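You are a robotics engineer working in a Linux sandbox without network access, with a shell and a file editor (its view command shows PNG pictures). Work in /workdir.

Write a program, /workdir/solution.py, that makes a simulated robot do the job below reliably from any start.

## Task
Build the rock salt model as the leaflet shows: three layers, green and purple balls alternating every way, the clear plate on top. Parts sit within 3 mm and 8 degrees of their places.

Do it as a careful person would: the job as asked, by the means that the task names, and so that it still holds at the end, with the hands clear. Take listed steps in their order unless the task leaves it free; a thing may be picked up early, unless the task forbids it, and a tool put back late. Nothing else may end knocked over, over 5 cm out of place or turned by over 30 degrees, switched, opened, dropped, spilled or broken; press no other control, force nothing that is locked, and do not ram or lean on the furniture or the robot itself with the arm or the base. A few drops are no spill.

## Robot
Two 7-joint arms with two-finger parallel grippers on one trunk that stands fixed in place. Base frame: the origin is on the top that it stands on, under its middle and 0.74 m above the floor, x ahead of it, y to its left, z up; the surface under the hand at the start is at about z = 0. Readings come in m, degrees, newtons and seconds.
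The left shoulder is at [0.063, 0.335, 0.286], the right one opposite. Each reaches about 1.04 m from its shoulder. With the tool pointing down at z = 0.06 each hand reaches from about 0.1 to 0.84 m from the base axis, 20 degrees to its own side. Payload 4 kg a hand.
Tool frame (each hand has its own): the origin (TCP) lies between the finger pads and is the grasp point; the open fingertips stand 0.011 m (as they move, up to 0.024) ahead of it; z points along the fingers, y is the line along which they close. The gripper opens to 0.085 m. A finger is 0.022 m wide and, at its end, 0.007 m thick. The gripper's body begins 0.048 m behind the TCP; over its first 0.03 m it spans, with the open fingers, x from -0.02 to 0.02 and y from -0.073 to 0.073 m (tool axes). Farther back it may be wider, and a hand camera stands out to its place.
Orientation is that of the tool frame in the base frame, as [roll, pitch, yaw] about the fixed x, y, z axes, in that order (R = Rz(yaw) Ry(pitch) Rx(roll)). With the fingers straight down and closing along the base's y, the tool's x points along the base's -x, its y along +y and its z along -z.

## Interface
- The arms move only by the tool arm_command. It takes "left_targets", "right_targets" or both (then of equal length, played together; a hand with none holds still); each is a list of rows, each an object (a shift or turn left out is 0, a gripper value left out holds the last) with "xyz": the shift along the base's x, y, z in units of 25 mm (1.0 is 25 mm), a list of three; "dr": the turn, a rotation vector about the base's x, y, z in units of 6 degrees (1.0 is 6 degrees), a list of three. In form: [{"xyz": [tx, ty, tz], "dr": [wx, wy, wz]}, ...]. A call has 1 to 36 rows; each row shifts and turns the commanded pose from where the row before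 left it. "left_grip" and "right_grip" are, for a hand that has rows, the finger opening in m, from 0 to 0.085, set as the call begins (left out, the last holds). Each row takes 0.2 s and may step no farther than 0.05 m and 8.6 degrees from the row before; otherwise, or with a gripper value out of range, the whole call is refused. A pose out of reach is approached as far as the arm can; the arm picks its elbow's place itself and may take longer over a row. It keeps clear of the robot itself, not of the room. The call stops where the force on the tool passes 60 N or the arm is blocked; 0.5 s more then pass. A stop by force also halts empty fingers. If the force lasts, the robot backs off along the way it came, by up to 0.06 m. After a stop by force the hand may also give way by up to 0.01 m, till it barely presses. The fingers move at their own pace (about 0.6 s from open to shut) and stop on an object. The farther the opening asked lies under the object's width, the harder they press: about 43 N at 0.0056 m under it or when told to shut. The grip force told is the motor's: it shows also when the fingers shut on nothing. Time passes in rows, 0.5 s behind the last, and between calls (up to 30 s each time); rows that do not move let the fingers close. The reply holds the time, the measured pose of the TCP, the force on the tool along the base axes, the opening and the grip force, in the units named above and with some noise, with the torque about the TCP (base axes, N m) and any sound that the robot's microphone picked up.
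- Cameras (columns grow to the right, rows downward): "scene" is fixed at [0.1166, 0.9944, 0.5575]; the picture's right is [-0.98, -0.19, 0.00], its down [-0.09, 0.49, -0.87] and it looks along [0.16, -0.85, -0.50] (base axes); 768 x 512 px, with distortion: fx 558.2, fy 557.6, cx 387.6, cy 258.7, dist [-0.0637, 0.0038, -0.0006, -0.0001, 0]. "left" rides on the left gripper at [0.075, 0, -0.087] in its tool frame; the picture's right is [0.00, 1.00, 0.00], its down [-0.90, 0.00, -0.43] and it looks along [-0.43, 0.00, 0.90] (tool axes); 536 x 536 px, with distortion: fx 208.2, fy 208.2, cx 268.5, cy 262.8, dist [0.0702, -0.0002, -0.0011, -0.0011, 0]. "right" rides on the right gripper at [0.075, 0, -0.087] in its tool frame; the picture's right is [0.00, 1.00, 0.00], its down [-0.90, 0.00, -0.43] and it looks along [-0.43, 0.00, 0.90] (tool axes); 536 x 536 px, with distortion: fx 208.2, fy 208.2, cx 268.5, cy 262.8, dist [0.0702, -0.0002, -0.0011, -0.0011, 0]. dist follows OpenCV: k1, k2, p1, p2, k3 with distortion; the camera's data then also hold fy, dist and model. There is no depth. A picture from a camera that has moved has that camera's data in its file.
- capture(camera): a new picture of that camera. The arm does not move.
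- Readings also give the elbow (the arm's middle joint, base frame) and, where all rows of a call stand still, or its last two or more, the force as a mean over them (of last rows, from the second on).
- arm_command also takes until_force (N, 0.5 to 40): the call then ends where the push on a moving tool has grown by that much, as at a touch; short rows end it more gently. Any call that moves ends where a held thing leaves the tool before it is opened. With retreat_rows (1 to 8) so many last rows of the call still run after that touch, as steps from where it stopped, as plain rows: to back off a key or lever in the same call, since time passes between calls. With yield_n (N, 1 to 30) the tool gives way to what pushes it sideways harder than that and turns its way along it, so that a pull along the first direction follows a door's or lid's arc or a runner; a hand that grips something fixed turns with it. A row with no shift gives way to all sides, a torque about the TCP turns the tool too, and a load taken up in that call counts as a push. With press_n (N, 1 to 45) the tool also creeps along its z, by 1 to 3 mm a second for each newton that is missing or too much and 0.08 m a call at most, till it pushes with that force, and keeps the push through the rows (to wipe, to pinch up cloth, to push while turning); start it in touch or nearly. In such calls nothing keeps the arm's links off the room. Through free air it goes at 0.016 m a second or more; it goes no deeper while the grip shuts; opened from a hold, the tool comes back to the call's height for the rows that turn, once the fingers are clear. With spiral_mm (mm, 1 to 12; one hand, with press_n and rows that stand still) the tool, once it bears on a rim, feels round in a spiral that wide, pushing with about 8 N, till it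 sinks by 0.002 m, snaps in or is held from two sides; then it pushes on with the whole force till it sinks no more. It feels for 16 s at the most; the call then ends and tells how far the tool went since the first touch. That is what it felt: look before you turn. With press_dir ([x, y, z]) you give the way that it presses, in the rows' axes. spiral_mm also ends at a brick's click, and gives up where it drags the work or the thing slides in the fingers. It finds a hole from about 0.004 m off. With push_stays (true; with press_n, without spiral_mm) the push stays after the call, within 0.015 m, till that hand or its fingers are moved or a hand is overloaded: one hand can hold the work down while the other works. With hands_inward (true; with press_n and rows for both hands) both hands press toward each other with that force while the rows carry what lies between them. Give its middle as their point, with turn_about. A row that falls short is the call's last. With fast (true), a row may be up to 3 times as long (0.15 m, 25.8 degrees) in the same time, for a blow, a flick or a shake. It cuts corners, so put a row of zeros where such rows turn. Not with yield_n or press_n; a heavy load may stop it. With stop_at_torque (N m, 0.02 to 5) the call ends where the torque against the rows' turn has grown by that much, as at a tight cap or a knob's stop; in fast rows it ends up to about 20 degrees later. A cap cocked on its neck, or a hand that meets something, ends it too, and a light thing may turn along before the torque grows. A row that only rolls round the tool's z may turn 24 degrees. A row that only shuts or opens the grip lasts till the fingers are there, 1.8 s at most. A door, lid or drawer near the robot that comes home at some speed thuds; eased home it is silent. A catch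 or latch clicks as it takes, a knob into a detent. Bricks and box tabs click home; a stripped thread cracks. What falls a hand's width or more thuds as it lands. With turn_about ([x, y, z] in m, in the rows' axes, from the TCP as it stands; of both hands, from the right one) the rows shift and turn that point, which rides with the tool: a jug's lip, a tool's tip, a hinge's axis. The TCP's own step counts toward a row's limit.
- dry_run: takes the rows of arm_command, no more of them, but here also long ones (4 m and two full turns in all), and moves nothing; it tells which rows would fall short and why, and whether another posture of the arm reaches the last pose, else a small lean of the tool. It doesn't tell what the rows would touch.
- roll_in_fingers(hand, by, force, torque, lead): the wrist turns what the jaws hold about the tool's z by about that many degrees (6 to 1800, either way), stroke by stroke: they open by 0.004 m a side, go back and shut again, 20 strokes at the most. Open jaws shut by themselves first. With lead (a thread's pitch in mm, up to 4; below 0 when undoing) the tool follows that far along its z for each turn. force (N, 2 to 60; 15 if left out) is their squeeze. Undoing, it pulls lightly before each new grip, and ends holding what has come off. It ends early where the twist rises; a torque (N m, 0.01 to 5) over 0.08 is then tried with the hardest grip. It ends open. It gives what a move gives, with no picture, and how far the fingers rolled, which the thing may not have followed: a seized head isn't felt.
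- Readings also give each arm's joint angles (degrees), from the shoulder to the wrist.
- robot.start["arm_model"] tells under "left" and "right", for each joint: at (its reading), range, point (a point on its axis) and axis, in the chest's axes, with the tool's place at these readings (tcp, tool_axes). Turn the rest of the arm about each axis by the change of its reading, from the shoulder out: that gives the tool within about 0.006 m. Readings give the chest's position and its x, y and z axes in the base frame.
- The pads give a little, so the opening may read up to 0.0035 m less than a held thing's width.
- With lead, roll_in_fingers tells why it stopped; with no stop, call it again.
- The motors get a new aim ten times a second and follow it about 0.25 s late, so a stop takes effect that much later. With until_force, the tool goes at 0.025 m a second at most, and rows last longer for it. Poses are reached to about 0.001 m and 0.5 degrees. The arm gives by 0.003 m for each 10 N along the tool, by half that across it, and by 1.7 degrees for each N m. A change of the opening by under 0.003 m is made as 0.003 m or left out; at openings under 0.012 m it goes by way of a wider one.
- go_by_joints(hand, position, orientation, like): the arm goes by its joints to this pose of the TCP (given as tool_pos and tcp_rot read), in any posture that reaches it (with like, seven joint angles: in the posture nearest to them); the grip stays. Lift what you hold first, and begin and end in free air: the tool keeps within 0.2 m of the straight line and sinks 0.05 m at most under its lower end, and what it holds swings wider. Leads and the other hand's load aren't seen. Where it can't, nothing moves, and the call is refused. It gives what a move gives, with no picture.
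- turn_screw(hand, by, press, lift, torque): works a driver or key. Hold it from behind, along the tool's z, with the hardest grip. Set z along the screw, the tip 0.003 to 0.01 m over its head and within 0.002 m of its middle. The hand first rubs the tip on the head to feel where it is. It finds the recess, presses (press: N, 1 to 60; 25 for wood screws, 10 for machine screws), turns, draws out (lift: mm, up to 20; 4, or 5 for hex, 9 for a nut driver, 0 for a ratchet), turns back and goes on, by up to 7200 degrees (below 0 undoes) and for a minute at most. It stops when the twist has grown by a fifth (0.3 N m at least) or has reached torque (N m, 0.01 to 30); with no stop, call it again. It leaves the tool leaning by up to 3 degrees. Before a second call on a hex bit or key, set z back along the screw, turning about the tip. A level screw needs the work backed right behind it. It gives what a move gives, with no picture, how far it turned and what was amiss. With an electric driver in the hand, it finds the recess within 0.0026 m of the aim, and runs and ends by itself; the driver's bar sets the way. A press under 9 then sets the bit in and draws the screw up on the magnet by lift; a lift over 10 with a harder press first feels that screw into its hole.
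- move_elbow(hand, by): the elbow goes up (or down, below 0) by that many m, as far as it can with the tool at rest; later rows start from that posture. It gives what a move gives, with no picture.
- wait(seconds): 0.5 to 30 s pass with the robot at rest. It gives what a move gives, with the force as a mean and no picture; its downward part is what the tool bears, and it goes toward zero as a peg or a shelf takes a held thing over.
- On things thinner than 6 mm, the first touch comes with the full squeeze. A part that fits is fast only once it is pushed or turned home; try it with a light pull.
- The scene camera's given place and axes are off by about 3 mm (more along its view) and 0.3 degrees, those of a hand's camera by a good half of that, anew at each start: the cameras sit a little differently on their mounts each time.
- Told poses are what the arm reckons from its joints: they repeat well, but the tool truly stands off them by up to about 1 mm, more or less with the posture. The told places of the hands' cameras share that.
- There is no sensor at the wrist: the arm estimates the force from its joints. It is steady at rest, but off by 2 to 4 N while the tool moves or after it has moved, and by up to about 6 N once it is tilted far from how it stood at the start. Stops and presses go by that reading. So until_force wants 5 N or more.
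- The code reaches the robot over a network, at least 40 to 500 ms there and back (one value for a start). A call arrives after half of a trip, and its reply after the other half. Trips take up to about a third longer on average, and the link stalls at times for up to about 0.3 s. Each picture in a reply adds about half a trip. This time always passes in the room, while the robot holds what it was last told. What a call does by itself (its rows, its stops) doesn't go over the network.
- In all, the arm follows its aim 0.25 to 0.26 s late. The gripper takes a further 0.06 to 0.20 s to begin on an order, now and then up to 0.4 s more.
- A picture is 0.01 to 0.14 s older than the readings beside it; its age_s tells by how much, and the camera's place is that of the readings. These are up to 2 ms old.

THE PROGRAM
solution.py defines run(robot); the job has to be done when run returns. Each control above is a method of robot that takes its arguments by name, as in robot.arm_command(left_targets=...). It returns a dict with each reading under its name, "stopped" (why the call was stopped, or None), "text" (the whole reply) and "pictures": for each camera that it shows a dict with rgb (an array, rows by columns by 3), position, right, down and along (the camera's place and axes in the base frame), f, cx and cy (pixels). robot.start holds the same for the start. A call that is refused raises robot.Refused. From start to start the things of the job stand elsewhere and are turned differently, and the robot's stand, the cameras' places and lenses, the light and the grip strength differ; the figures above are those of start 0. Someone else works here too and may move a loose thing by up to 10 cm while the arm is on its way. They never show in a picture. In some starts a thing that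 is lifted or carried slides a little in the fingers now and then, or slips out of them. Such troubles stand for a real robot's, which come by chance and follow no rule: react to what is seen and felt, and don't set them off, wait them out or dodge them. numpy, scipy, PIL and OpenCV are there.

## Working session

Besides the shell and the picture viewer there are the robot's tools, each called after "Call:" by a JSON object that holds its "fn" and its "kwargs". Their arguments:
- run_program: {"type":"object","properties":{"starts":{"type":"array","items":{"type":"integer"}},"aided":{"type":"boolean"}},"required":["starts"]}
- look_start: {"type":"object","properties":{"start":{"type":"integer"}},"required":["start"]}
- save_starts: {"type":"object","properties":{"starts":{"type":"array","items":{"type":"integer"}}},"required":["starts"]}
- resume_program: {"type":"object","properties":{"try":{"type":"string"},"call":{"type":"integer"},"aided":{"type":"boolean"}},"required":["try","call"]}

Start 0 reads:
t: 0.0
left_tool_pos: [0.4542, 0.4236, 0.2912]
left_tcp_rot: [-180.0, 0.1, 179.9]
left_force: [0.0, 0.0, 0.0]
left_ft_torque: [0.0, 0.0, 0.0]
left_width: 0.0851
left_grip_force: 0.1
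left_joint angles: [29.7, 20.2, 59.8, 94.2, -17.9, 75.9, -146.9]
left_elbow: [0.1949, 0.263, 0.6792]
right_tool_pos: [0.376, -0.0061, 0.3353]
right_tcp_rot: [180.0, 0.0, 180.0]
right_force: [0.0, 0.0, 0.0]
right_ft_torque: [0.0, 0.0, 0.0]
right_width: 0.0851
right_grip_force: 0.1
right_joint angles: [46.5, 19.5, 1.4, 77.4, -0.5, 83.1, 134.9]
right_elbow: [0.1609, -0.2322, 0.6821]
chest position: [0.0001, -0.0001, 0.2857]
chest axes: [[1.0, -0.0002, 0.0], [0.0002, 1.0, 0.0], [0.0, 0.0, 1.0]]
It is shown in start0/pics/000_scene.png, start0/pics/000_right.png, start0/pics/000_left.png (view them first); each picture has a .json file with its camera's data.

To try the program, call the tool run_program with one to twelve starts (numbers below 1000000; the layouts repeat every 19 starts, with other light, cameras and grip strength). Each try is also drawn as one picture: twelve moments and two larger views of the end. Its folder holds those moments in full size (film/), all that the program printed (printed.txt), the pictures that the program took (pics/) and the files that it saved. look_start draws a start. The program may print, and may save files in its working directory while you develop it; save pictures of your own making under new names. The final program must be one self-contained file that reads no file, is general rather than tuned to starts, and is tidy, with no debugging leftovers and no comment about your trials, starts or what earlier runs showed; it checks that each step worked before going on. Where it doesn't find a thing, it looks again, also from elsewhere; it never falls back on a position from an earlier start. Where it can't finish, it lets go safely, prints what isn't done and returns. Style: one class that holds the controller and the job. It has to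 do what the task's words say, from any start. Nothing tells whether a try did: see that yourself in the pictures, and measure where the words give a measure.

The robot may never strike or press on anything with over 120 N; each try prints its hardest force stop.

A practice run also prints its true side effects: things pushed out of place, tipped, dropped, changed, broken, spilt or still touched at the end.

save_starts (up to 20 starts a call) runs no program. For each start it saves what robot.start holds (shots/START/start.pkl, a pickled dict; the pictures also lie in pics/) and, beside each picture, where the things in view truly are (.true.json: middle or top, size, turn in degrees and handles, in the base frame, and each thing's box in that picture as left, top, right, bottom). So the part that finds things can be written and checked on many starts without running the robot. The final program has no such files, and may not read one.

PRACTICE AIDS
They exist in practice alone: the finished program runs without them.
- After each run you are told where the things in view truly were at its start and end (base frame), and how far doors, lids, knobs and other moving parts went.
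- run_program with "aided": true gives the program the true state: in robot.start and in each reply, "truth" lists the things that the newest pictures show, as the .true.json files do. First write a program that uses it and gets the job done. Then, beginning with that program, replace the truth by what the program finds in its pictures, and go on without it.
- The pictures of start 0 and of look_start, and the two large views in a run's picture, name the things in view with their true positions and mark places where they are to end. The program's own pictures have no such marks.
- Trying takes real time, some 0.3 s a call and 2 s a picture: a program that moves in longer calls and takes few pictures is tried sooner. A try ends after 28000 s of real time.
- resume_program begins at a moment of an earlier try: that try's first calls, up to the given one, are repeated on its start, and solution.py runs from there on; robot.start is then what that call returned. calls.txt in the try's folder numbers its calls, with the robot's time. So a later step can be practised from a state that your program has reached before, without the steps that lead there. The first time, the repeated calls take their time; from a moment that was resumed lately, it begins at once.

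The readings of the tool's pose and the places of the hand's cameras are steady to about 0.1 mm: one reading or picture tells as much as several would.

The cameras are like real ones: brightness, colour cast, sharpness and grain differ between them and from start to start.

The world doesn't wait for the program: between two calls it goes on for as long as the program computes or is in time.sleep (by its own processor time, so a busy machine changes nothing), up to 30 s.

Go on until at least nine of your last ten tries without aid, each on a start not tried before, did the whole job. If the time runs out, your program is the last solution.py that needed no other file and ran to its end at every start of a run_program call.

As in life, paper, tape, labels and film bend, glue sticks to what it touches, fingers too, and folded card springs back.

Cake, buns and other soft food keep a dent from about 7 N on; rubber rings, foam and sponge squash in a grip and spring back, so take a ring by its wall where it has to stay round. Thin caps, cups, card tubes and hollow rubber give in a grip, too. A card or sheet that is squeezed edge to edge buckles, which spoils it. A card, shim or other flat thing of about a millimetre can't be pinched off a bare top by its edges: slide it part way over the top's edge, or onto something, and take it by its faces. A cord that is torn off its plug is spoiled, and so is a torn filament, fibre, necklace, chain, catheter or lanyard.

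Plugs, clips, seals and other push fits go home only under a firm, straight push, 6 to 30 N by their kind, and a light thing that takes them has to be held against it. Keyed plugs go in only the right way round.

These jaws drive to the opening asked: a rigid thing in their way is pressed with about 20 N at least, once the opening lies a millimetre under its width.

```bash
cd /workdir && ls -laR . | head -50 && cat start0/pics/*.json; nproc; free -g; python3 -c "import cv2, scipy, numpy; print(cv2.__version__, scipy.__version__, numpy.__version__)"
```

```text
.:
total 16
drwxr-xr-x  4 agent agent 4096 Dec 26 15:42 .
drwxr-xr-x 22 root  root  4096 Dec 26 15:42 ..
drwxr-xr-x  2 agent agent 4096 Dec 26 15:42 pics
drwxr-xr-x  3 agent agent 4096 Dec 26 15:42 start0

./pics:
total 8
drwxr-xr-x 2 agent agent 4096 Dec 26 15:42 .
drwxr-xr-x 4 agent agent 4096 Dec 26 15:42 ..

./start0:
total 12
drwxr-xr-x 3 agent agent 4096 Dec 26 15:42 .
drwxr-xr-x 4 agent agent 4096 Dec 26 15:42 ..
drwxr-xr-x 2 agent agent 4096 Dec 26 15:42 pics

./start0/pics:
total 1280
drwxr-xr-x 2 agent agent   4096 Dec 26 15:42 .
drwxr-xr-x 3 agent agent   4096 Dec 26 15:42 ..
-rw-r--r-- 1 agent agent    276 Jan  1  1970 000_left.json
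-rw-r--r-- 1 agent agent 372760 Jan  1  1970 000_left.png
-rw-r--r-- 1 agent agent    276 Jan  1  1970 000_right.json
-rw-r--r-- 1 agent agent 414147 Jan  1  1970 000_right.png
-rw-r--r-- 1 agent agent    275 Jan  1  1970 000_scene.json
-rw-r--r-- 1 agent agent 493176 Jan  1  1970 000_scene.png
{"position": [0.3793, 0.4241, 0.3785], "right": [0.0024, 1.0, 0.0008], "down": [0.9023, -0.0025, 0.4311], "along": [0.4311, -0.0004, -0.9023], "f": 208.2, "cx": 268.5, "cy": 262.8, "fy": 208.2, "dist": [0.0702, -0.0002, -0.0011, -0.0011, 0], "model": "radial", "age_s": 0.026}{"position": [0.3022, -0.0064, 0.4228], "right": [0.0012, 1.0, -0.0001], "down": [0.9032, -0.001, 0.4292], "along": [0.4292, -0.0006, -0.9033], "f": 208.2, "cx": 268.5, "cy": 262.8, "fy": 208.2, "dist": [0.0702, -0.0002, -0.0011, -0.0011, 0], "model": "radial", "age_s": 0.02}{"position": [0.1166, 0.9944, 0.5575], "right": [-0.982, -0.1891, 0.0], "down": [-0.094, 0.4882, -0.8676], "along": [0.1641, -0.852, -0.4972], "f": 558.2, "cx": 387.6, "cy": 258.7, "fy": 557.6, "dist": [-0.0637, 0.0038, -0.0006, -0.0001, 0], "model": "radial", "age_s": 0.04}2
               total        used        free      shared  buff/cache   available
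Mem:               3           0           3           0           0           3
Swap:              0           0           0
4.12.0 1.16.1 2.3.5
```

View /workdir/start0/pics/000_scene.png

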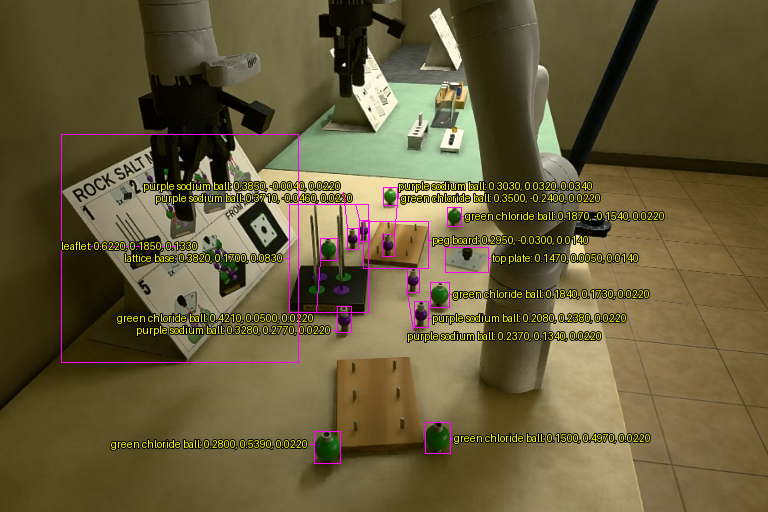

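View /workdir/start0/pics/000_right.png

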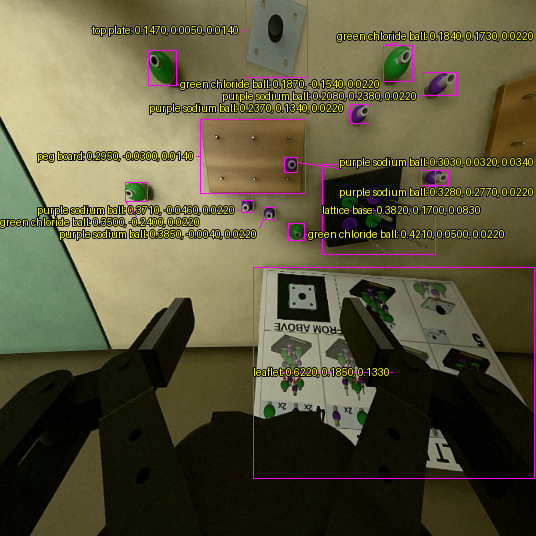

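View /workdir/start0/pics/000_left.png

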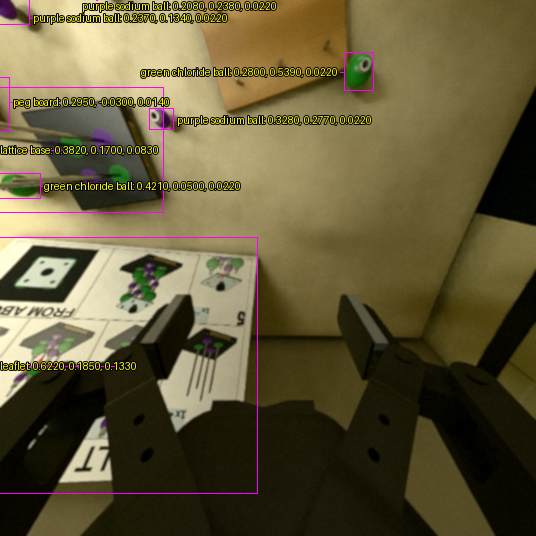

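Call:
{"fn": "save_starts", "kwargs": {"starts": [0,1,2,3,4,5,6,7,8,9,10,11,12,13,14,15,16,17,18]}}

```text
shots/0: start.pkl, pics/000_scene.true.json, pics/000_right.true.json, pics/000_left.true.json
shots/1: start.pkl, pics/000_scene.true.json, pics/000_right.true.json, pics/000_left.true.json
shots/2: start.pkl, pics/000_scene.true.json, pics/000_right.true.json, pics/000_left.true.json
shots/3: start.pkl, pics/000_scene.true.json, pics/000_right.true.json, pics/000_left.true.json
shots/4: start.pkl, pics/000_scene.true.json, pics/000_right.true.json, pics/000_left.true.json
shots/5: start.pkl, pics/000_scene.true.json, pics/000_right.true.json, pics/000_left.true.json
shots/6: start.pkl, pics/000_scene.true.json, pics/000_right.true.json, pics/000_left.true.json
shots/7: start.pkl, pics/000_scene.true.json, pics/000_right.true.json, pics/000_left.true.json
shots/8: start.pkl, pics/000_scene.true.json, pics/000_right.true.json, pics/000_left.true.json
shots/9: start.pkl, pics/000_scene.true.json, pics/000_right.true.json, pics/000_left.true.json
shots/10: start.pkl, pics/000_scene.true.json, pics/000_right.true.json, pics/000_left.true.json
shots/11: start.pkl, pics/000_scene.true.json, pics/000_right.true.json, pics/000_left.true.json
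shots/12: start.pkl, pics/000_scene.true.json, pics/000_right.true.json, pics/000_left.true.json
shots/13: start.pkl, pics/000_scene.true.json, pics/000_right.true.json, pics/000_left.true.json
shots/14: start.pkl, pics/000_scene.true.json, pics/000_right.true.json, pics/000_left.true.json
shots/15: start.pkl, pics/000_scene.true.json, pics/000_right.true.json, pics/000_left.true.json
shots/16: start.pkl, pics/000_scene.true.json, pics/000_right.true.json, pics/000_left.true.json
shots/17: start.pkl, pics/000_scene.true.json, pics/000_right.true.json, pics/000_left.true.json
shots/18: start.pkl, pics/000_scene.true.json, pics/000_right.true.json, pics/000_left.true.json
```

```bash
cd /workdir && ls shots/0 shots/0/pics && cat shots/0/pics/000_scene.true.json; python3 -c "
import pickle
d=pickle.load(open('shots/0/start.pkl','rb'))
for k,v in d.items():
    if k=='pictures':
        for c,p in v.items():
            print(c,{a:(b if a!='rgb' else b.shape) for a,b in p.items()})
    else: print(k,repr(v))
"
```

```text
shots/0:
pics
start.pkl

shots/0/pics:
000_left.json
000_left.png
000_left.true.json
000_right.json
000_right.png
000_right.true.json
000_scene.json
000_scene.png
000_scene.true.json
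{"time_s": 0.0, "things": [{"name": "lattice base", "centre": [0.382, 0.17, 0.083], "size": [0.13, 0.13, 0.166], "yaw": -170.0, "tilt": 0, "foot_top_z": [0.0, 0.166], "box": [289, 204, 368, 312]}, {"name": "green chloride ball", "centre": [0.187, -0.154, 0.022], "size": [0.032, 0.032, 0.044], "yaw": 67.0, "tilt": 0, "foot_top_z": [0.0, 0.044], "box": [447, 207, 461, 226]}, {"name": "purple sodium ball", "centre": [0.371, -0.046, 0.022], "size": [0.022, 0.022, 0.044], "yaw": -86.0, "tilt": 0, "foot_top_z": [0.0, 0.044], "box": [359, 220, 369, 241]}, {"name": "green chloride ball", "centre": [0.35, -0.24, 0.022], "size": [0.032, 0.032, 0.044], "yaw": -17.0, "tilt": 0, "foot_top_z": [0.0, 0.044], "box": [383, 187, 397, 205]}, {"name": "purple sodium ball", "centre": [0.385, -0.004, 0.022], "size": [0.022, 0.022, 0.044], "yaw": 99.0, "tilt": 0, "foot_top_z": [0.0, 0.044], "box": [347, 228, 358, 249]}, {"name": "purple sodium ball", "centre": [0.303, 0.032, 0.034], "size": [0.022, 0.022, 0.044], "yaw": -64.0, "tilt": 0, "foot_top_z": [0.012, 0.056], "box": [382, 234, 394, 256]}, {"name": "green chloride ball", "centre": [0.421, 0.05, 0.022], "size": [0.032, 0.032, 0.044], "yaw": -144.0, "tilt": 0, "foot_top_z": [0.0, 0.044], "box": [320, 238, 337, 260]}, {"name": "purple sodium ball", "centre": [0.208, 0.238, 0.022], "size": [0.022, 0.022, 0.044], "yaw": -84.0, "tilt": 0, "foot_top_z": [0.0, 0.044], "box": [414, 301, 428, 327]}, {"name": "green chloride ball", "centre": [0.184, 0.173, 0.022], "size": [0.032, 0.032, 0.044], "yaw": 148.0, "tilt": 0, "foot_top_z": [0.0, 0.044], "box": [430, 282, 449, 307]}, {"name": "green chloride ball", "centre": [0.28, 0.539, 0.022], "size": [0.032, 0.032, 0.044], "yaw": 121.0, "tilt": 0, "foot_top_z": [0.0, 0.044], "box": [314, 431, 340, 463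]}, {"name": "purple sodium ball", "centre": [0.237, 0.134, 0.022], "size": [0.022, 0.022, 0.044], "yaw": 110.0, "tilt": 0, "foot_top_z": [0.0, 0.044], "box": [407, 268, 419, 292]}, {"name": "green chloride ball", "centre": [0.15, 0.497, 0.022], "size": [0.032, 0.032, 0.044], "yaw": -93.0, "tilt": 0, "foot_top_z": [0.0, 0.044], "box": [425, 422, 450, 453]}, {"name": "purple sodium ball", "centre": [0.328, 0.277, 0.022], "size": [0.022, 0.022, 0.044], "yaw": 90.0, "tilt": 0, "foot_top_z": [0.0, 0.044], "box": [337, 306, 351, 332]}, {"name": "top plate", "centre": [0.147, 0.005, 0.014], "size": [0.068, 0.068, 0.027], "yaw": 165.0, "tilt": 0, "foot_top_z": [0.0, 0.027], "box": [445, 247, 488, 272]}, {"name": "peg board", "centre": [0.295, -0.03, 0.014], "size": [0.17, 0.11, 0.028], "yaw": -90.0, "tilt": 0, "foot_top_z": [0.0, 0.028], "box": [363, 221, 428, 268]}, {"name": "leaflet", "centre": [0.622, 0.185, 0.133], "size": [0.42, 0.193, 0.265], "yaw": -95.0, "tilt": 0, "foot_top_z": [0.0, 0.265], "box": [61, 134, 298, 362]}]}stopped None
text 't: 0.0\nleft_tool_pos: [0.4542, 0.4236, 0.2912]\nleft_tcp_rot: [-180.0, 0.1, 179.9]\nleft_force: [0.0, 0.0, 0.0]\nleft_ft_torque: [0.0, 0.0, 0.0]\nleft_width: 0.0851\nleft_grip_force: 0.1\nleft_joint angles: [29.7, 20.2, 59.8, 94.2, -17.9, 75.9, -146.9]\nleft_elbow: [0.1949, 0.263, 0.6792]\nright_tool_pos: [0.376, -0.0061, 0.3353]\nright_tcp_rot: [180.0, 0.0, 180.0]\nright_force: [0.0, 0.0, 0.0]\nright_ft_torque: [0.0, 0.0, 0.0]\nright_width: 0.0851\nright_grip_force: 0.1\nright_joint angles: [46.5, 19.5, 1.4, 77.4, -0.5, 83.1, 134.9]\nright_elbow: [0.1609, -0.2322, 0.6821]\nchest position: [0.0001, -0.0001, 0.2857]\nchest axes: [[1.0, -0.0002, 0.0], [0.0002, 1.0, 0.0], [0.0, 0.0, 1.0]]'
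t 0.0
left_tool_pos [0.4542, 0.4236, 0.2912]
left_tcp_rot [-180.0, 0.1, 179.9]
left_force [0.0, 0.0, 0.0]
left_ft_torque [0.0, 0.0, 0.0]
left_width 0.0851
left_grip_force 0.1
left_joint angles [29.7, 20.2, 59.8, 94.2, -17.9, 75.9, -146.9]
left_elbow [0.1949, 0.263, 0.6792]
right_tool_pos [0.376, -0.0061, 0.3353]
right_tcp_rot [180.0, 0.0, 180.0]
right_force [0.0, 0.0, 0.0]
right_ft_torque [0.0, 0.0, 0.0]
right_width 0.0851
right_grip_force 0.1
right_joint angles [46.5, 19.5, 1.4, 77.4, -0.5, 83.1, 134.9]
right_elbow [0.1609, -0.2322, 0.6821]
chest position [0.0001, -0.0001, 0.2857]
chest axes [[1.0, -0.0002, 0.0], [0.0002, 1.0, 0.0], [0.0, 0.0, 1.0]]
scene {'position': array([0.1166, 0.9944, 0.5575]), 'right': array([-0.982 , -0.1891,  0.    ]), 'down': array([-0.094 ,  0.4882, -0.8676]), 'along': array([ 0.1641, -0.852 , -0.4972]), 'f': 558.2, 'cx': 387.6, 'cy': 258.7, 'fy': 557.6, 'dist': array([-0.0637,  0.0038, -0.0006, -0.0001,  0.    ]), 'model': 'radial', 'age_s': 0.04, 'rgb': (512, 768, 3)}
right {'position': array([ 0.3022, -0.0064,  0.4228]), 'right': array([ 1.2e-03,  1.0e+00, -1.0e-04]), 'down': array([ 0.9032, -0.001 ,  0.4292]), 'along': array([ 4.292e-01, -6.000e-04, -9.033e-01]), 'f': 208.2, 'cx': 268.5, 'cy': 262.8, 'fy': 208.2, 'dist': array([ 0.0702, -0.0002, -0.0011, -0.0011,  0.    ]), 'model': 'radial', 'age_s': 0.02, 'rgb': (536, 536, 3)}
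left {'position': array([0.3793, 0.4241, 0.3785]), 'right': array([2.4e-03, 1.0e+00, 8.0e-04]), 'down': array([ 0.9023, -0.0025,  0.4311]), 'along': array([ 4.311e-01, -4.000e-04, -9.023e-01]), 'f': 208.2, 'cx': 268.5, 'cy': 262.8, 'fy': 208.2, 'dist': array([ 0.0702, -0.0002, -0.0011, -0.0011,  0.    ]), 'model': 'radial', 'age_s': 0.026, 'rgb': (536, 536, 3)}
arm_model {'left': {'at': [29.68, 20.16, 59.8, 94.22, -17.9, 75.89, -146.94], 'range': [[-175.0, 175.0], [-126.0, 126.0], [-175.0, 175.0], [2.0, 145.0], [-175.0, 175.0], [-117.0, 117.0], [-175.0, 175.0]], 'point': [[0.06, 0.33, -0.1283], [0.0627, 0.3347, 0.0], [0.1288, 0.3043, 0.1975], [0.1947, 0.263, 0.3931], [0.3673, 0.3678, 0.3408], [0.4536, 0.4236, 0.3151], [0.454, 0.4236, 0.1477]], 'axis': [[0.0, 0.0, -1.0], [0.4952, 0.8688, 0.0], [0.2994, -0.1707, 0.9387], [-0.4558, 0.8388, 0.2979], [0.8139, 0.5282, -0.242], [-0.5444, 0.8388, -0.0003], [0.0017, 0.0007, -1.0]], 'slides': [False, False, False, False, False, False, False], 'tcp': [0.4542, 0.4237, 0.0056], 'tool_axes': [[-1.0, 0.0012, -0.0017], [0.0012, 1.0, 0.0007], [0.0017, 0.0007, -1.0]]}, 'right': {'at': [46.51, 19.48, 1.45, 77.41, -0.5, 83.13, 134.91], 'range': [[-175.0, 175.0], [-126.0, 126.0], [-175.0, 175.0], [2.0, 145.0], [-175.0, 175.0], [-117.0, 117.0], [-175.0, 175.0]], 'point': [[0.06, -0.33, -0.1283], [0.0639, -0.3337, 0.0], [0.1168, -0.2872, 0.1984], [0.1606, -0.2318, 0.3966], [0.3022, -0.0807, 0.3716], [0.3763, -0.0061, 0.3589], [0.3761, -0.006, 0.1914]], 'axis': [[0.0, 0.0, 1.0], [-0.7255, 0.6882, 0.0], [-0.2296, -0.242, -0.9427], [-0.7089, 0.7053, -0.0084], [-0.7009, -0.7031, 0.12], [-0.7082, 0.7061, 0.0002], [0.0004, 0.0001, 1.0]], 'slides': [False, False, False, False, False, False, False], 'tcp': [0.3761, -0.0061, 0.0494], 'tool_axes': [[-1.0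, 0.0001, 0.0004], [0.0001, 1.0, -0.0001], [-0.0004, -0.0001, -1.0]]}}
```

```bash
cd /workdir && mkdir -p dev && cat > dev/mont.py <<'E'
import cv2, numpy as np, sys
def mont(files, cols, out, scale=1.0, crop=None):
    ims=[]
    for f in files:
        im=cv2.imread(f)
        if crop: im=im[crop[1]:crop[3],crop[0]:crop[2]]
        if scale!=1: im=cv2.resize(im,None,fx=scale,fy=scale,interpolation=cv2.INTER_AREA if scale<1 else cv2.INTER_CUBIC)
        cv2.putText(im,'/'.join(f.split('/')[-3:]).replace('pics/','').replace('.png',''),(3,14),0,0.45,(0,255,255),1)
        ims.append(im)
    h=max(i.shape[0] for i in ims); w=max(i.shape[1] for i in ims)
    rows=(len(ims)+cols-1)//cols
    M=np.zeros((rows*h,cols*w,3),np.uint8)
    for k,i in enumerate(ims):
        M[k//cols*h:k//cols*h+i.shape[0],k%cols*w:k%cols*w+i.shape[1]]=i
    cv2.imwrite(out,M)
if __name__=='__main__':
    mont(sys.argv[4:],int(sys.argv[2]),sys.argv[1],float(sys.argv[3]))
E
python3 dev/mont.py dev/m1.png 3 0.8 shots/{1,2,3,4,5,6,7,8,9}/pics/000_scene.png
python3 dev/mont.py dev/m2.png 3 0.8 shots/{10,11,12,13,14,15,16,17,18}/pics/000_scene.png
python3 - <<'E'
import json,glob
for s in range(19):
    T={}
    for c in ['scene','left','right']:
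        for t in json.load(open(f'/workdir/shots/{s}/pics/000_{c}.true.json'))['things']:
            T[(t['name'],tuple(t['centre']))]=t
    print('---',s, sum('green' in k[0] for k in T), sum('purple' in k[0] for k in T))
    for k in sorted(T):
        t=T[k]
        if 'ball' not in k[0]: print('  ',t['name'],t['centre'],t['size'],t['yaw'],t['tilt'])
    print('   G',[list(k[1]) + ([T[k]['tilt']] if T[k]['tilt'] else []) for k in sorted(T) if 'green' in k[0]])
    print('   P',[list(k[1]) + ([T[k]['tilt']] if T[k]['tilt'] else []) for k in sorted(T) if 'purple' in k[0]])
E
```

```text
--- 0 6 6
   lattice base [0.382, 0.17, 0.083] [0.13, 0.13, 0.166] -170.0 0
   leaflet [0.622, 0.185, 0.133] [0.42, 0.193, 0.265] -95.0 0
   peg board [0.295, -0.03, 0.014] [0.17, 0.11, 0.028] -90.0 0
   top plate [0.147, 0.005, 0.014] [0.068, 0.068, 0.027] 165.0 0
   G [[0.15, 0.497, 0.022], [0.184, 0.173, 0.022], [0.187, -0.154, 0.022], [0.28, 0.539, 0.022], [0.35, -0.24, 0.022], [0.421, 0.05, 0.022]]
   P [[0.208, 0.238, 0.022], [0.237, 0.134, 0.022], [0.303, 0.032, 0.034], [0.328, 0.277, 0.022], [0.371, -0.046, 0.022], [0.385, -0.004, 0.022]]
--- 1 6 6
   lattice base [0.402, -0.076, 0.083] [0.13, 0.13, 0.166] -100.0 0
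   peg board [0.32, -0.3, 0.014] [0.17, 0.11, 0.028] -83.0 0
   peg board [0.344, 0.132, 0.014] [0.17, 0.11, 0.028] -91.0 0
   top plate [0.135, -0.462, 0.014] [0.068, 0.068, 0.027] 97.0 0
   G [[0.274, 0.056, 0.022], [0.384, -0.233, 0.022], [0.416, -0.457, 0.022], [0.42, 0.038, 0.022], [0.444, 0.14, 0.022], [0.453, -0.309, 0.022]]
   P [[0.246, -0.173, 0.022], [0.27, -0.072, 0.022], [0.276, -0.03, 0.022], [0.302, 0.263, 0.022], [0.326, -0.421, 0.011, 90], [0.377, 0.105, 0.034]]
--- 2 6 6
   lattice base [0.447, -0.004, 0.083] [0.13, 0.13, 0.166] 101.0 0
   leaflet [0.686, -0.015, 0.133] [0.42, 0.193, 0.265] -90.0 0
   peg board [0.302, 0.269, 0.014] [0.17, 0.11, 0.028] -123.0 0
   top plate [0.4, -0.337, 0.014] [0.068, 0.068, 0.027] 38.0 0
   G [[0.23, -0.249, 0.022], [0.261, 0.291, 0.034], [0.347, -0.159, 0.034], [0.399, 0.118, 0.022], [0.433, -0.21, 0.022], [0.465, 0.171, 0.022]]
   P [[0.223, 0.061, 0.022], [0.233, -0.183, 0.022], [0.28, -0.187, 0.022], [0.34, -0.058, 0.022], [0.397, 0.319, 0.022], [0.426, 0.245, 0.022]]
--- 3 6 6
   lattice base [0.359, 0.066, 0.083] [0.13, 0.13, 0.166] 173.0 0
   leaflet [0.576, 0.142, 0.133] [0.42, 0.193, 0.265] -83.0 0
   peg board [0.302, -0.163, 0.014] [0.17, 0.11, 0.028] -89.0 0
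   top plate [0.304, -0.381, 0.014] [0.068, 0.068, 0.027] 64.0 0
   G [[0.169, 0.115, 0.022], [0.196, -0.131, 0.022], [0.207, -0.075, 0.022], [0.228, 0.103, 0.022], [0.333, -0.047, 0.015, 90], [0.38, 0.207, 0.022]]
   P [[0.17, 0.049, 0.022], [0.182, -0.204, 0.022], [0.221, -0.212, 0.022], [0.288, 0.39, 0.022], [0.389, 0.395, 0.022], [0.394, -0.152, 0.022]]
--- 4 6 6
   lattice base [0.387, 0.131, 0.083] [0.13, 0.13, 0.166] 93.0 0
   leaflet [0.626, 0.169, 0.133] [0.42, 0.193, 0.265] -98.0 0
   peg board [0.33, 0.357, 0.014] [0.17, 0.11, 0.028] -87.0 0
   top plate [0.134, 0.018, 0.014] [0.068, 0.068, 0.027] 20.0 0
   G [[0.226, 0.268, 0.022], [0.242, -0.106, 0.022], [0.244, 0.168, 0.022], [0.302, -0.242, 0.022], [0.384, -0.24, 0.022], [0.445, 0.374, 0.022]]
   P [[0.252, 0.217, 0.022], [0.293, 0.434, 0.034], [0.311, -0.066, 0.034], [0.355, -0.049, 0.034], [0.454, -0.115, 0.022], [0.456, 0.314, 0.022]]
--- 5 5 6
   lattice base [0.339, 0.141, 0.083] [0.13, 0.13, 0.166] -87.0 0
   leaflet [0.563, 0.108, 0.133] [0.42, 0.193, 0.265] -83.0 0
   peg board [0.245, -0.03, 0.014] [0.17, 0.11, 0.028] -90.0 0
   peg board [0.245, 0.39, 0.014] [0.17, 0.11, 0.028] -90.0 0
   top plate [0.137, -0.187, 0.014] [0.068, 0.068, 0.027] 73.0 0
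   G [[0.137, 0.134, 0.022], [0.154, 0.363, 0.022], [0.204, 0.074, 0.022], [0.229, -0.037, 0.034, 3], [0.321, 0.259, 0.022]]
   P [[0.136, 0.212, 0.022], [0.214, 0.225, 0.022], [0.275, -0.255, 0.022], [0.345, 0.36, 0.022], [0.353, 0.014, 0.022], [0.361, -0.06, 0.022]]
--- 6 6 6
   lattice base [0.271, 0.167, 0.083] [0.13, 0.13, 0.166] 131.0 0
   leaflet [0.562, 0.264, 0.133] [0.42, 0.193, 0.265] -91.0 0
   peg board [0.293, -0.043, 0.014] [0.17, 0.11, 0.028] -91.0 0
   top plate [0.253, -0.193, 0.014] [0.068, 0.068, 0.027] 10.0 0
   G [[0.196, -0.064, 0.022], [0.249, 0.03, 0.034], [0.277, 0.522, 0.022], [0.379, -0.073, 0.022], [0.4, 0.083, 0.022], [0.408, 0.24, 0.022]]
   P [[0.216, -0.266, 0.022], [0.296, 0.415, 0.034], [0.379, 0.488, 0.022], [0.396, 0.028, 0.022], [0.408, 0.319, 0.022], [0.422, 0.361, 0.022]]
--- 7 6 6
   lattice base [0.255, 0.18, 0.083] [0.13, 0.13, 0.166] -90.0 0
   leaflet [0.546, 0.055, 0.133] [0.42, 0.193, 0.265] -99.0 0
   peg board [0.259, 0.407, 0.014] [0.17, 0.11, 0.028] -92.0 0
   top plate [0.121, 0.022, 0.014] [0.068, 0.068, 0.027] 102.0 0
   G [[0.149, 0.169, 0.022], [0.223, 0.434, 0.034], [0.338, -0.186, 0.022], [0.346, -0.082, 0.022], [0.356, 0.142, 0.022], [0.361, 0.436, 0.022]]
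   P [[0.146, 0.284, 0.022], [0.164, 0.118, 0.022], [0.166, 0.525, 0.022], [0.201, -0.27, 0.022], [0.215, 0.283, 0.022], [0.275, 0.527, 0.022]]
--- 8 6 6
   lattice base [0.282, 0.086, 0.083] [0.13, 0.13, 0.166] 170.0 0
   leaflet [0.586, 0.079, 0.133] [0.42, 0.193, 0.265] -74.0 0
   peg board [0.301, -0.12, 0.014] [0.17, 0.11, 0.028] -88.0 0
   top plate [0.278, -0.377, 0.014] [0.068, 0.068, 0.027] 23.0 0
   G [[0.168, 0.113, 0.022], [0.179, 0.387, 0.022], [0.247, 0.433, 0.022], [0.273, -0.2, 0.034], [0.374, 0.315, 0.022], [0.399, -0.07, 0.022]]
   P [[0.191, -0.335, 0.022], [0.196, 0.323, 0.022], [0.2, -0.041, 0.022], [0.216, -0.168, 0.022], [0.402, 0.398, 0.022], [0.404, 0.02, 0.022]]
--- 9 6 6
   lattice base [0.406, 0.033, 0.083] [0.13, 0.13, 0.166] 2.0 0
   leaflet [0.625, 0.062, 0.133] [0.42, 0.193, 0.265] -79.0 0
   peg board [0.345, 0.24, 0.014] [0.17, 0.11, 0.028] -90.0 0
   top plate [0.398, -0.364, 0.014] [0.068, 0.068, 0.027] 49.0 0
   G [[0.227, 0.147, 0.022], [0.264, 0.34, 0.022], [0.266, -0.169, 0.022], [0.28, -0.086, 0.022], [0.449, 0.235, 0.022], [0.462, -0.236, 0.022]]
   P [[0.221, -0.015, 0.022], [0.25, 0.063, 0.022], [0.269, 0.285, 0.022], [0.335, 0.147, 0.022], [0.376, -0.134, 0.034], [0.427, -0.099, 0.022]]
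--- 10 6 5
   lattice base [0.335, 0.063, 0.083] [0.13, 0.13, 0.166] 89.0 0
   leaflet [0.554, 0.131, 0.133] [0.42, 0.193, 0.265] -91.0 0
   peg board [0.245, -0.13, 0.014] [0.17, 0.11, 0.028] -90.0 0
   peg board [0.245, 0.29, 0.014] [0.17, 0.11, 0.028] -90.0 0
   top plate [0.053, -0.188, 0.014] [0.068, 0.068, 0.027] -100.0 0
   G [[0.146, 0.012, 0.022], [0.165, 0.386, 0.022], [0.296, -0.352, 0.022], [0.321, 0.227, 0.022], [0.333, -0.119, 0.022], [0.373, -0.064, 0.022]]
   P [[0.122, 0.057, 0.022], [0.156, 0.136, 0.022], [0.162, -0.36, 0.022], [0.212, 0.436, 0.022], [0.334, 0.181, 0.022]]
--- 11 6 6
   lattice base [0.333, 0.166, 0.083] [0.13, 0.13, 0.166] -88.0 0
   leaflet [0.655, 0.182, 0.133] [0.42, 0.193, 0.265] -87.0 0
   peg board [0.351, -0.046, 0.014] [0.17, 0.11, 0.028] -101.0 0
   top plate [0.111, 0.012, 0.014] [0.068, 0.068, 0.027] -100.0 0
   G [[0.217, 0.139, 0.022], [0.267, 0.291, 0.022], [0.317, 0.441, 0.022], [0.351, -0.259, 0.022], [0.408, -0.146, 0.022], [0.469, 0.06, 0.022]]
   P [[0.267, 0.342, 0.022], [0.28, -0.247, 0.022], [0.346, 0.349, 0.034], [0.355, -0.026, 0.034], [0.443, 0.29, 0.022], [0.451, -0.039, 0.022]]
--- 12 6 6
   lattice base [0.456, 0.029, 0.083] [0.13, 0.13, 0.166] -114.0 0
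   leaflet [0.678, 0.073, 0.133] [0.42, 0.193, 0.265] -93.0 0
   peg board [0.342, 0.249, 0.014] [0.17, 0.11, 0.028] -87.0 0
   top plate [0.205, -0.327, 0.014] [0.068, 0.068, 0.027] -133.0 0
   G [[0.237, 0.143, 0.022], [0.245, 0.351, 0.022], [0.258, -0.229, 0.022], [0.289, 0.146, 0.022], [0.325, -0.14, 0.034], [0.46, 0.212, 0.022]]
   P [[0.223, 0.101, 0.022], [0.23, 0.012, 0.022], [0.232, -0.176, 0.022], [0.299, 0.378, 0.022], [0.408, -0.156, 0.022], [0.426, -0.233, 0.022]]
--- 13 6 6
   lattice base [0.287, 0.008, 0.083] [0.13, 0.13, 0.166] 84.0 0
   leaflet [0.625, -0.1, 0.133] [0.42, 0.193, 0.265] -93.0 0
   peg board [0.295, -0.24, 0.014] [0.17, 0.11, 0.028] -84.0 0
   top plate [0.416, -0.384, 0.014] [0.068, 0.068, 0.027] 174.0 0
   G [[0.166, -0.133, 0.022], [0.222, 0.202, 0.022], [0.283, -0.11, 0.022], [0.375, 0.279, 0.022], [0.388, 0.135, 0.022], [0.389, -0.15, 0.016, 90]]
   P [[0.171, 0.139, 0.022], [0.218, 0.149, 0.022], [0.243, -0.335, 0.022], [0.371, -0.288, 0.022], [0.386, 0.076, 0.022], [0.398, -0.073, 0.022]]
--- 14 6 6
   lattice base [0.291, 0.049, 0.083] [0.13, 0.13, 0.166] 84.0 0
   leaflet [0.559, 0.079, 0.133] [0.42, 0.193, 0.265] -97.0 0
   peg board [0.245, -0.18, 0.014] [0.17, 0.11, 0.028] -90.0 0
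   top plate [0.365, -0.247, 0.014] [0.068, 0.068, 0.027] -104.0 0
   G [[0.123, -0.142, 0.022], [0.151, -0.078, 0.022], [0.153, 0.057, 0.022], [0.168, -0.365, 0.022], [0.172, -0.01, 0.022], [0.354, 0.21, 0.022]]
   P [[0.14, 0.196, 0.022], [0.237, -0.181, 0.034], [0.253, -0.138, 0.034], [0.256, 0.366, 0.022], [0.336, -0.321, 0.022], [0.342, 0.287, 0.022]]
--- 15 6 6
   lattice base [0.33, 0.126, 0.083] [0.13, 0.13, 0.166] 96.0 0
   leaflet [0.545, 0.02, 0.133] [0.42, 0.193, 0.265] -83.0 0
   peg board [0.239, -0.111, 0.014] [0.17, 0.11, 0.028] -107.0 0
   top plate [0.353, -0.298, 0.014] [0.068, 0.068, 0.027] -159.0 0
   G [[0.172, 0.042, 0.022], [0.193, 0.271, 0.022], [0.204, -0.278, 0.022], [0.219, 0.128, 0.022], [0.378, -0.219, 0.022], [0.39, 0.277, 0.022]]
   P [[0.214, 0.182, 0.022], [0.218, 0.389, 0.022], [0.26, -0.07, 0.034], [0.263, -0.24, 0.022], [0.276, 0.483, 0.022], [0.356, 0.359, 0.022]]
--- 16 6 6
   lattice base [0.384, -0.049, 0.083] [0.13, 0.13, 0.166] -73.0 0
   leaflet [0.589, -0.168, 0.133] [0.42, 0.193, 0.265] -91.0 0
   peg board [0.345, 0.14, 0.014] [0.17, 0.11, 0.028] -90.0 0
   top plate [0.147, -0.446, 0.014] [0.068, 0.068, 0.027] 24.0 0
   G [[0.223, -0.114, 0.022], [0.31, 0.183, 0.034], [0.341, -0.326, 0.034], [0.421, 0.219, 0.022], [0.427, -0.256, 0.022], [0.446, 0.124, 0.022]]
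   P [[0.228, 0.116, 0.022], [0.257, 0.208, 0.022], [0.326, -0.173, 0.022], [0.357, 0.267, 0.022], [0.38, -0.468, 0.022], [0.428, -0.324, 0.022]]
--- 17 6 6
   lattice base [0.315, 0.137, 0.083] [0.13, 0.13, 0.166] -167.0 0
   leaflet [0.644, 0.051, 0.133] [0.42, 0.193, 0.265] -91.0 0
   peg board [0.386, 0.328, 0.014] [0.17, 0.11, 0.028] -87.0 0
   top plate [0.473, -0.225, 0.014] [0.068, 0.068, 0.027] 59.0 0
   G [[0.274, -0.306, 0.022], [0.347, 0.475, 0.022], [0.372, 0.329, 0.034], [0.419, -0.074, 0.022], [0.441, -0.13, 0.022], [0.461, 0.085, 0.022]]
   P [[0.247, -0.175, 0.022], [0.266, 0.28, 0.022], [0.276, -0.227, 0.022], [0.319, -0.267, 0.022], [0.368, 0.399, 0.034], [0.472, 0.382, 0.022]]
--- 18 6 5
   lattice base [0.279, -0.056, 0.083] [0.13, 0.13, 0.166] -88.0 0
   leaflet [0.576, -0.138, 0.133] [0.42, 0.193, 0.265] -93.0 0
   peg board [0.286, -0.228, 0.014] [0.17, 0.11, 0.028] -90.0 0
   peg board [0.295, 0.19, 0.014] [0.17, 0.11, 0.028] -90.0 0
   top plate [0.226, -0.479, 0.014] [0.068, 0.068, 0.027] 49.0 0
   G [[0.204, 0.167, 0.022], [0.206, 0.051, 0.022], [0.21, -0.172, 0.022], [0.372, -0.322, 0.022], [0.394, 0.251, 0.022], [0.411, -0.055, 0.022]]
   P [[0.165, -0.026, 0.022], [0.273, 0.325, 0.022], [0.319, -0.359, 0.022], [0.39, 0.301, 0.022], [0.396, -0.214, 0.022]]
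```

View /workdir/dev/m1.png

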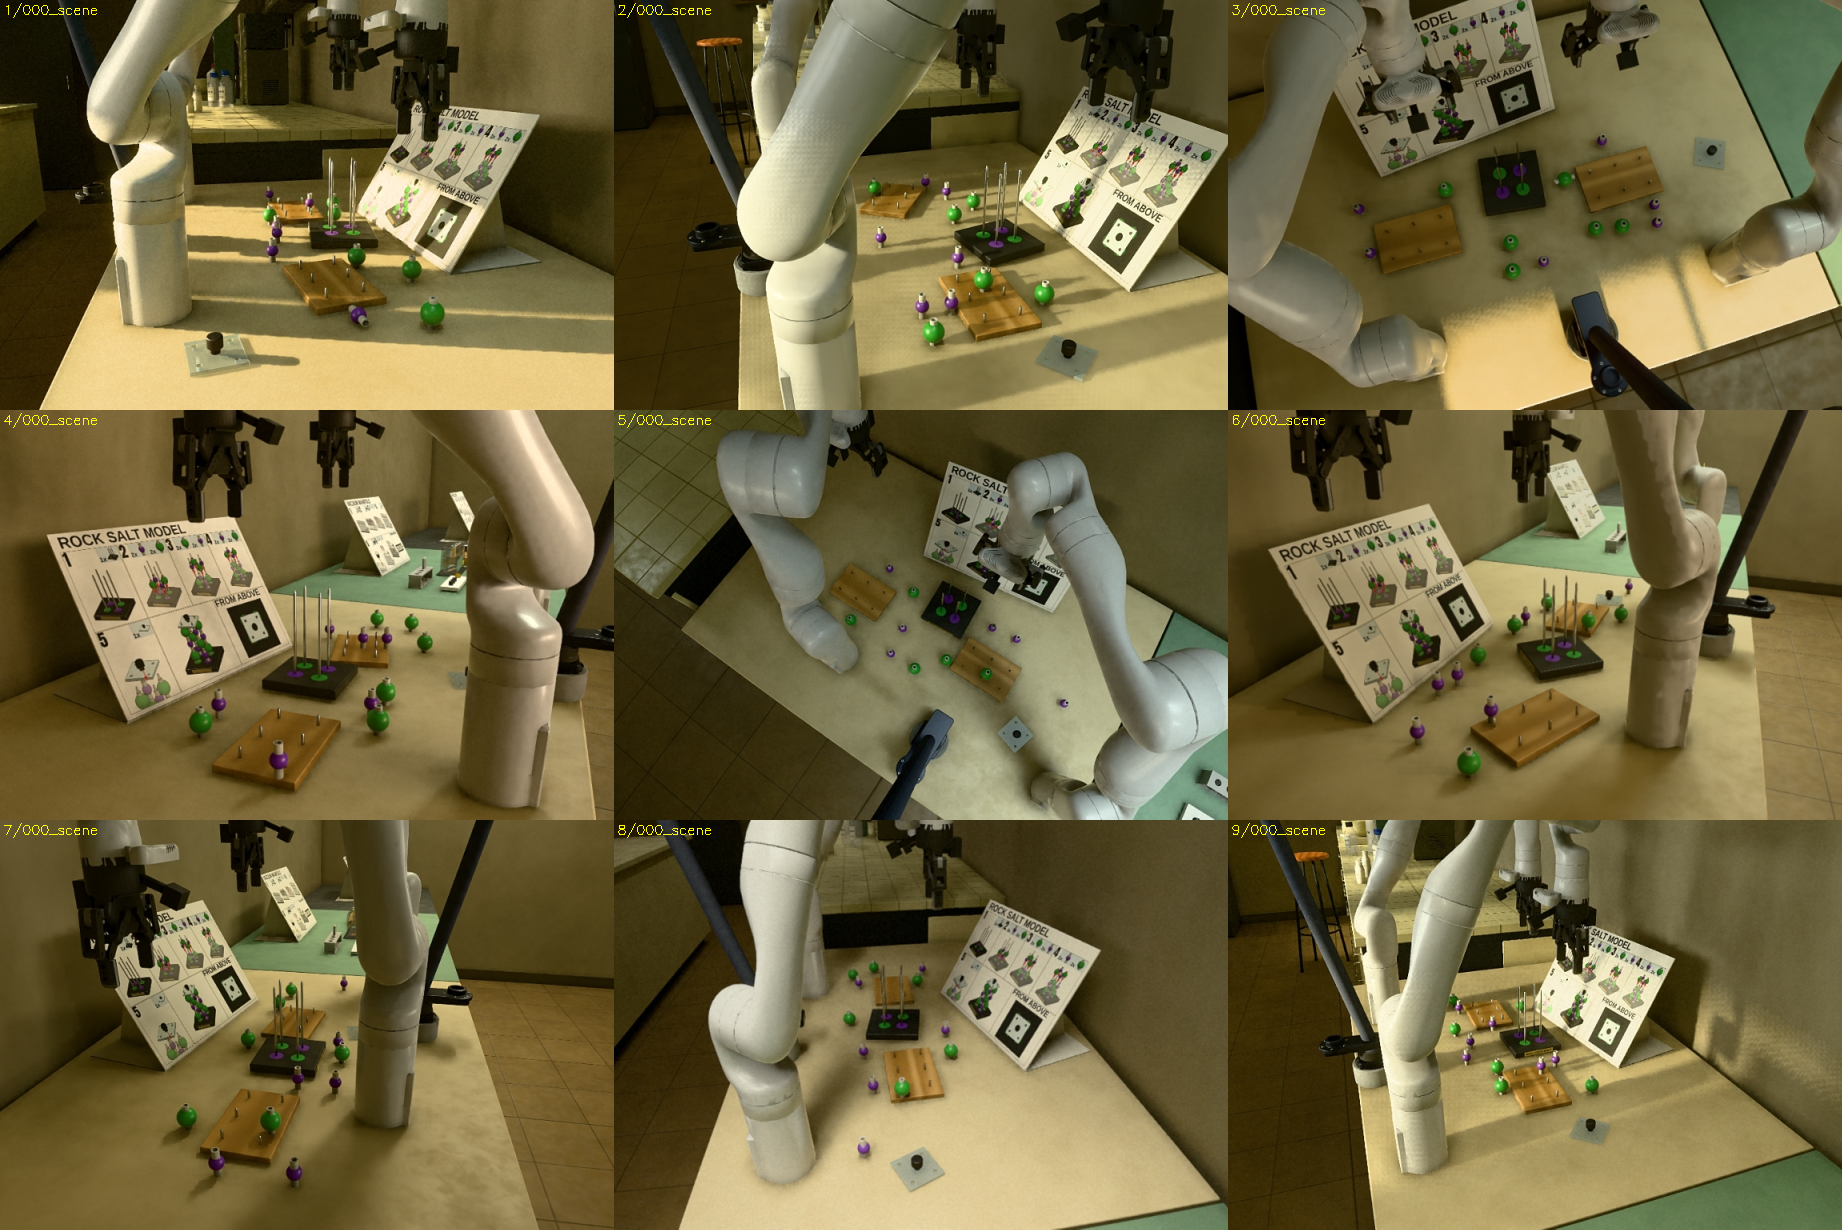

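View /workdir/dev/m2.png

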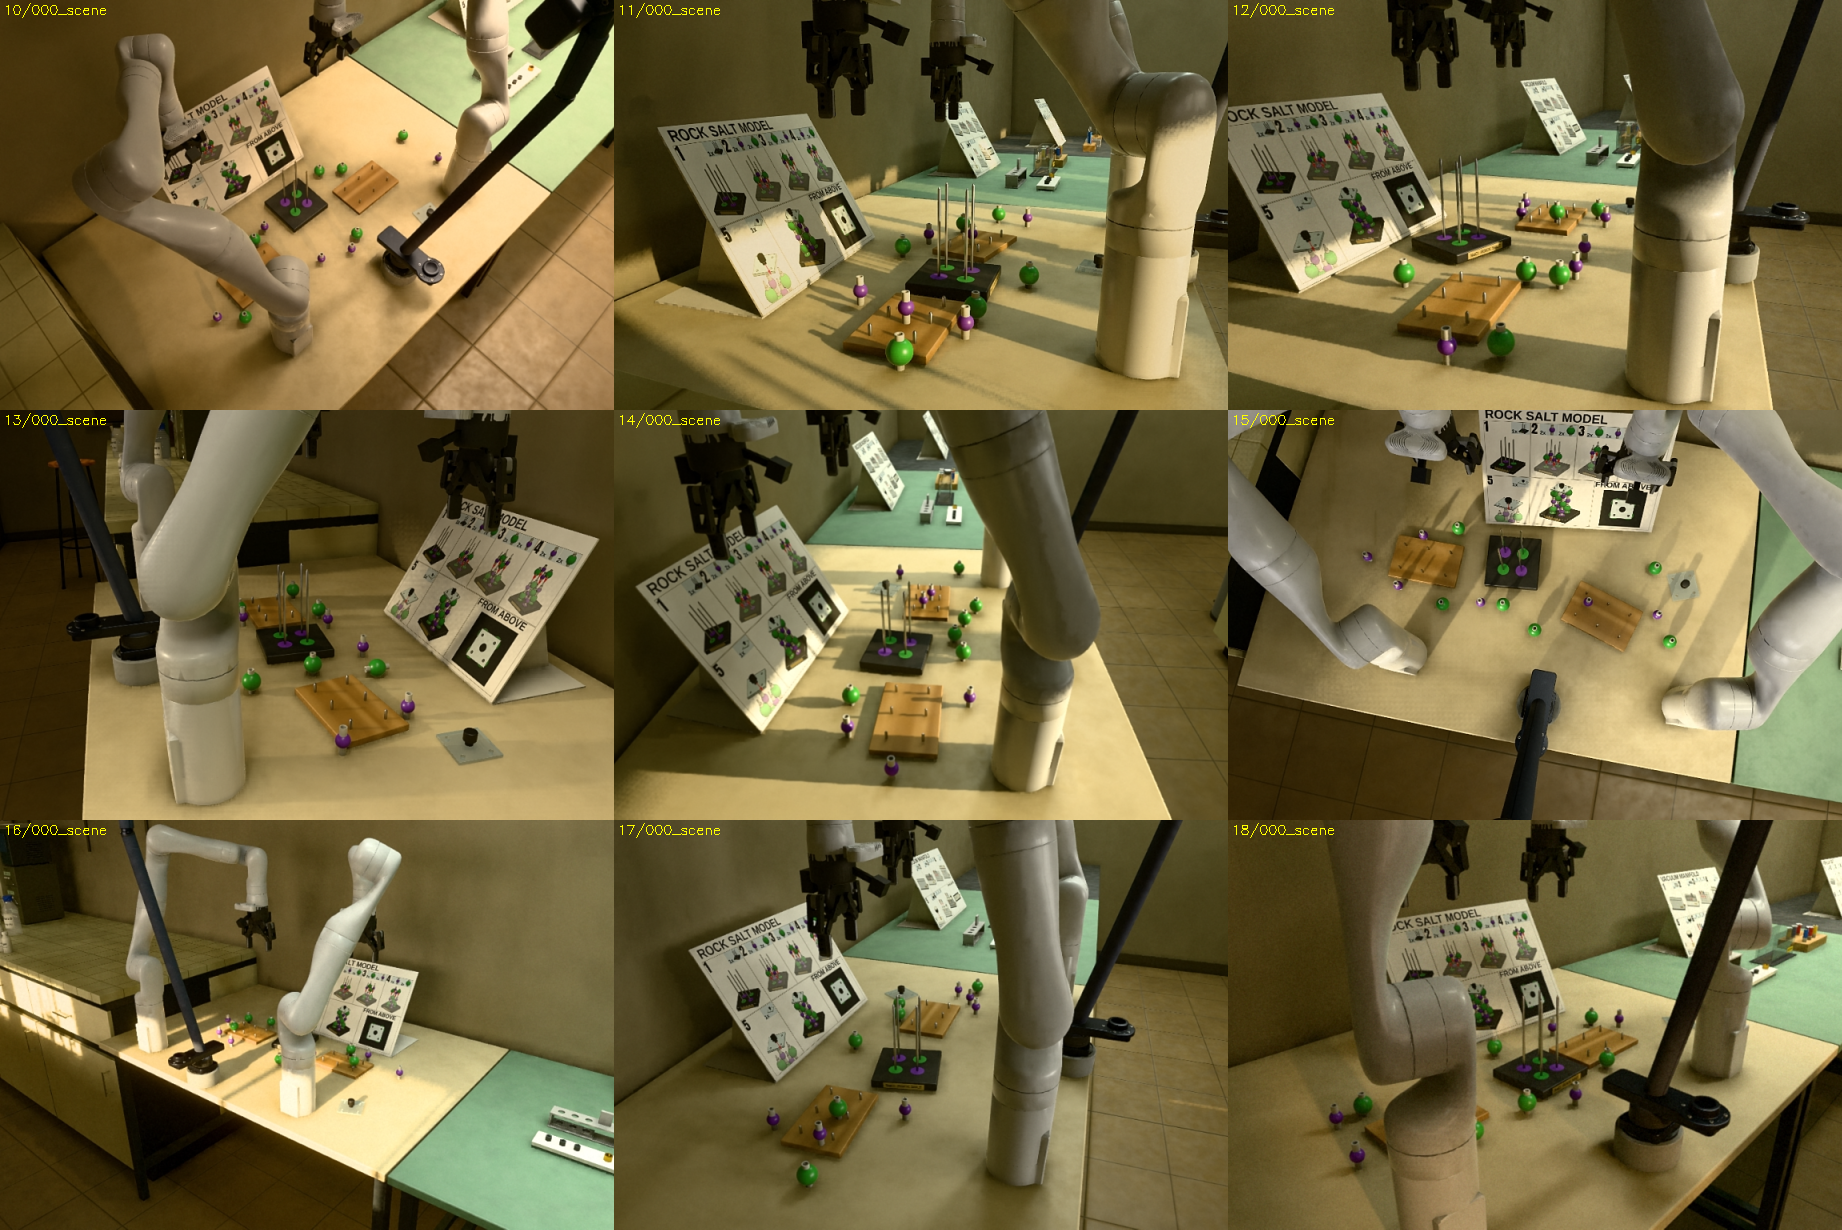

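```bash
cd /workdir && python3 - <<'E'
import cv2
im=cv2.imread('shots/4/pics/000_scene.png')[120:400,50:480]
cv2.imwrite('dev/a.png',cv2.resize(im,None,fx=3.5,fy=3.5,interpolation=cv2.INTER_CUBIC))
E
```

```text
(no output)
```

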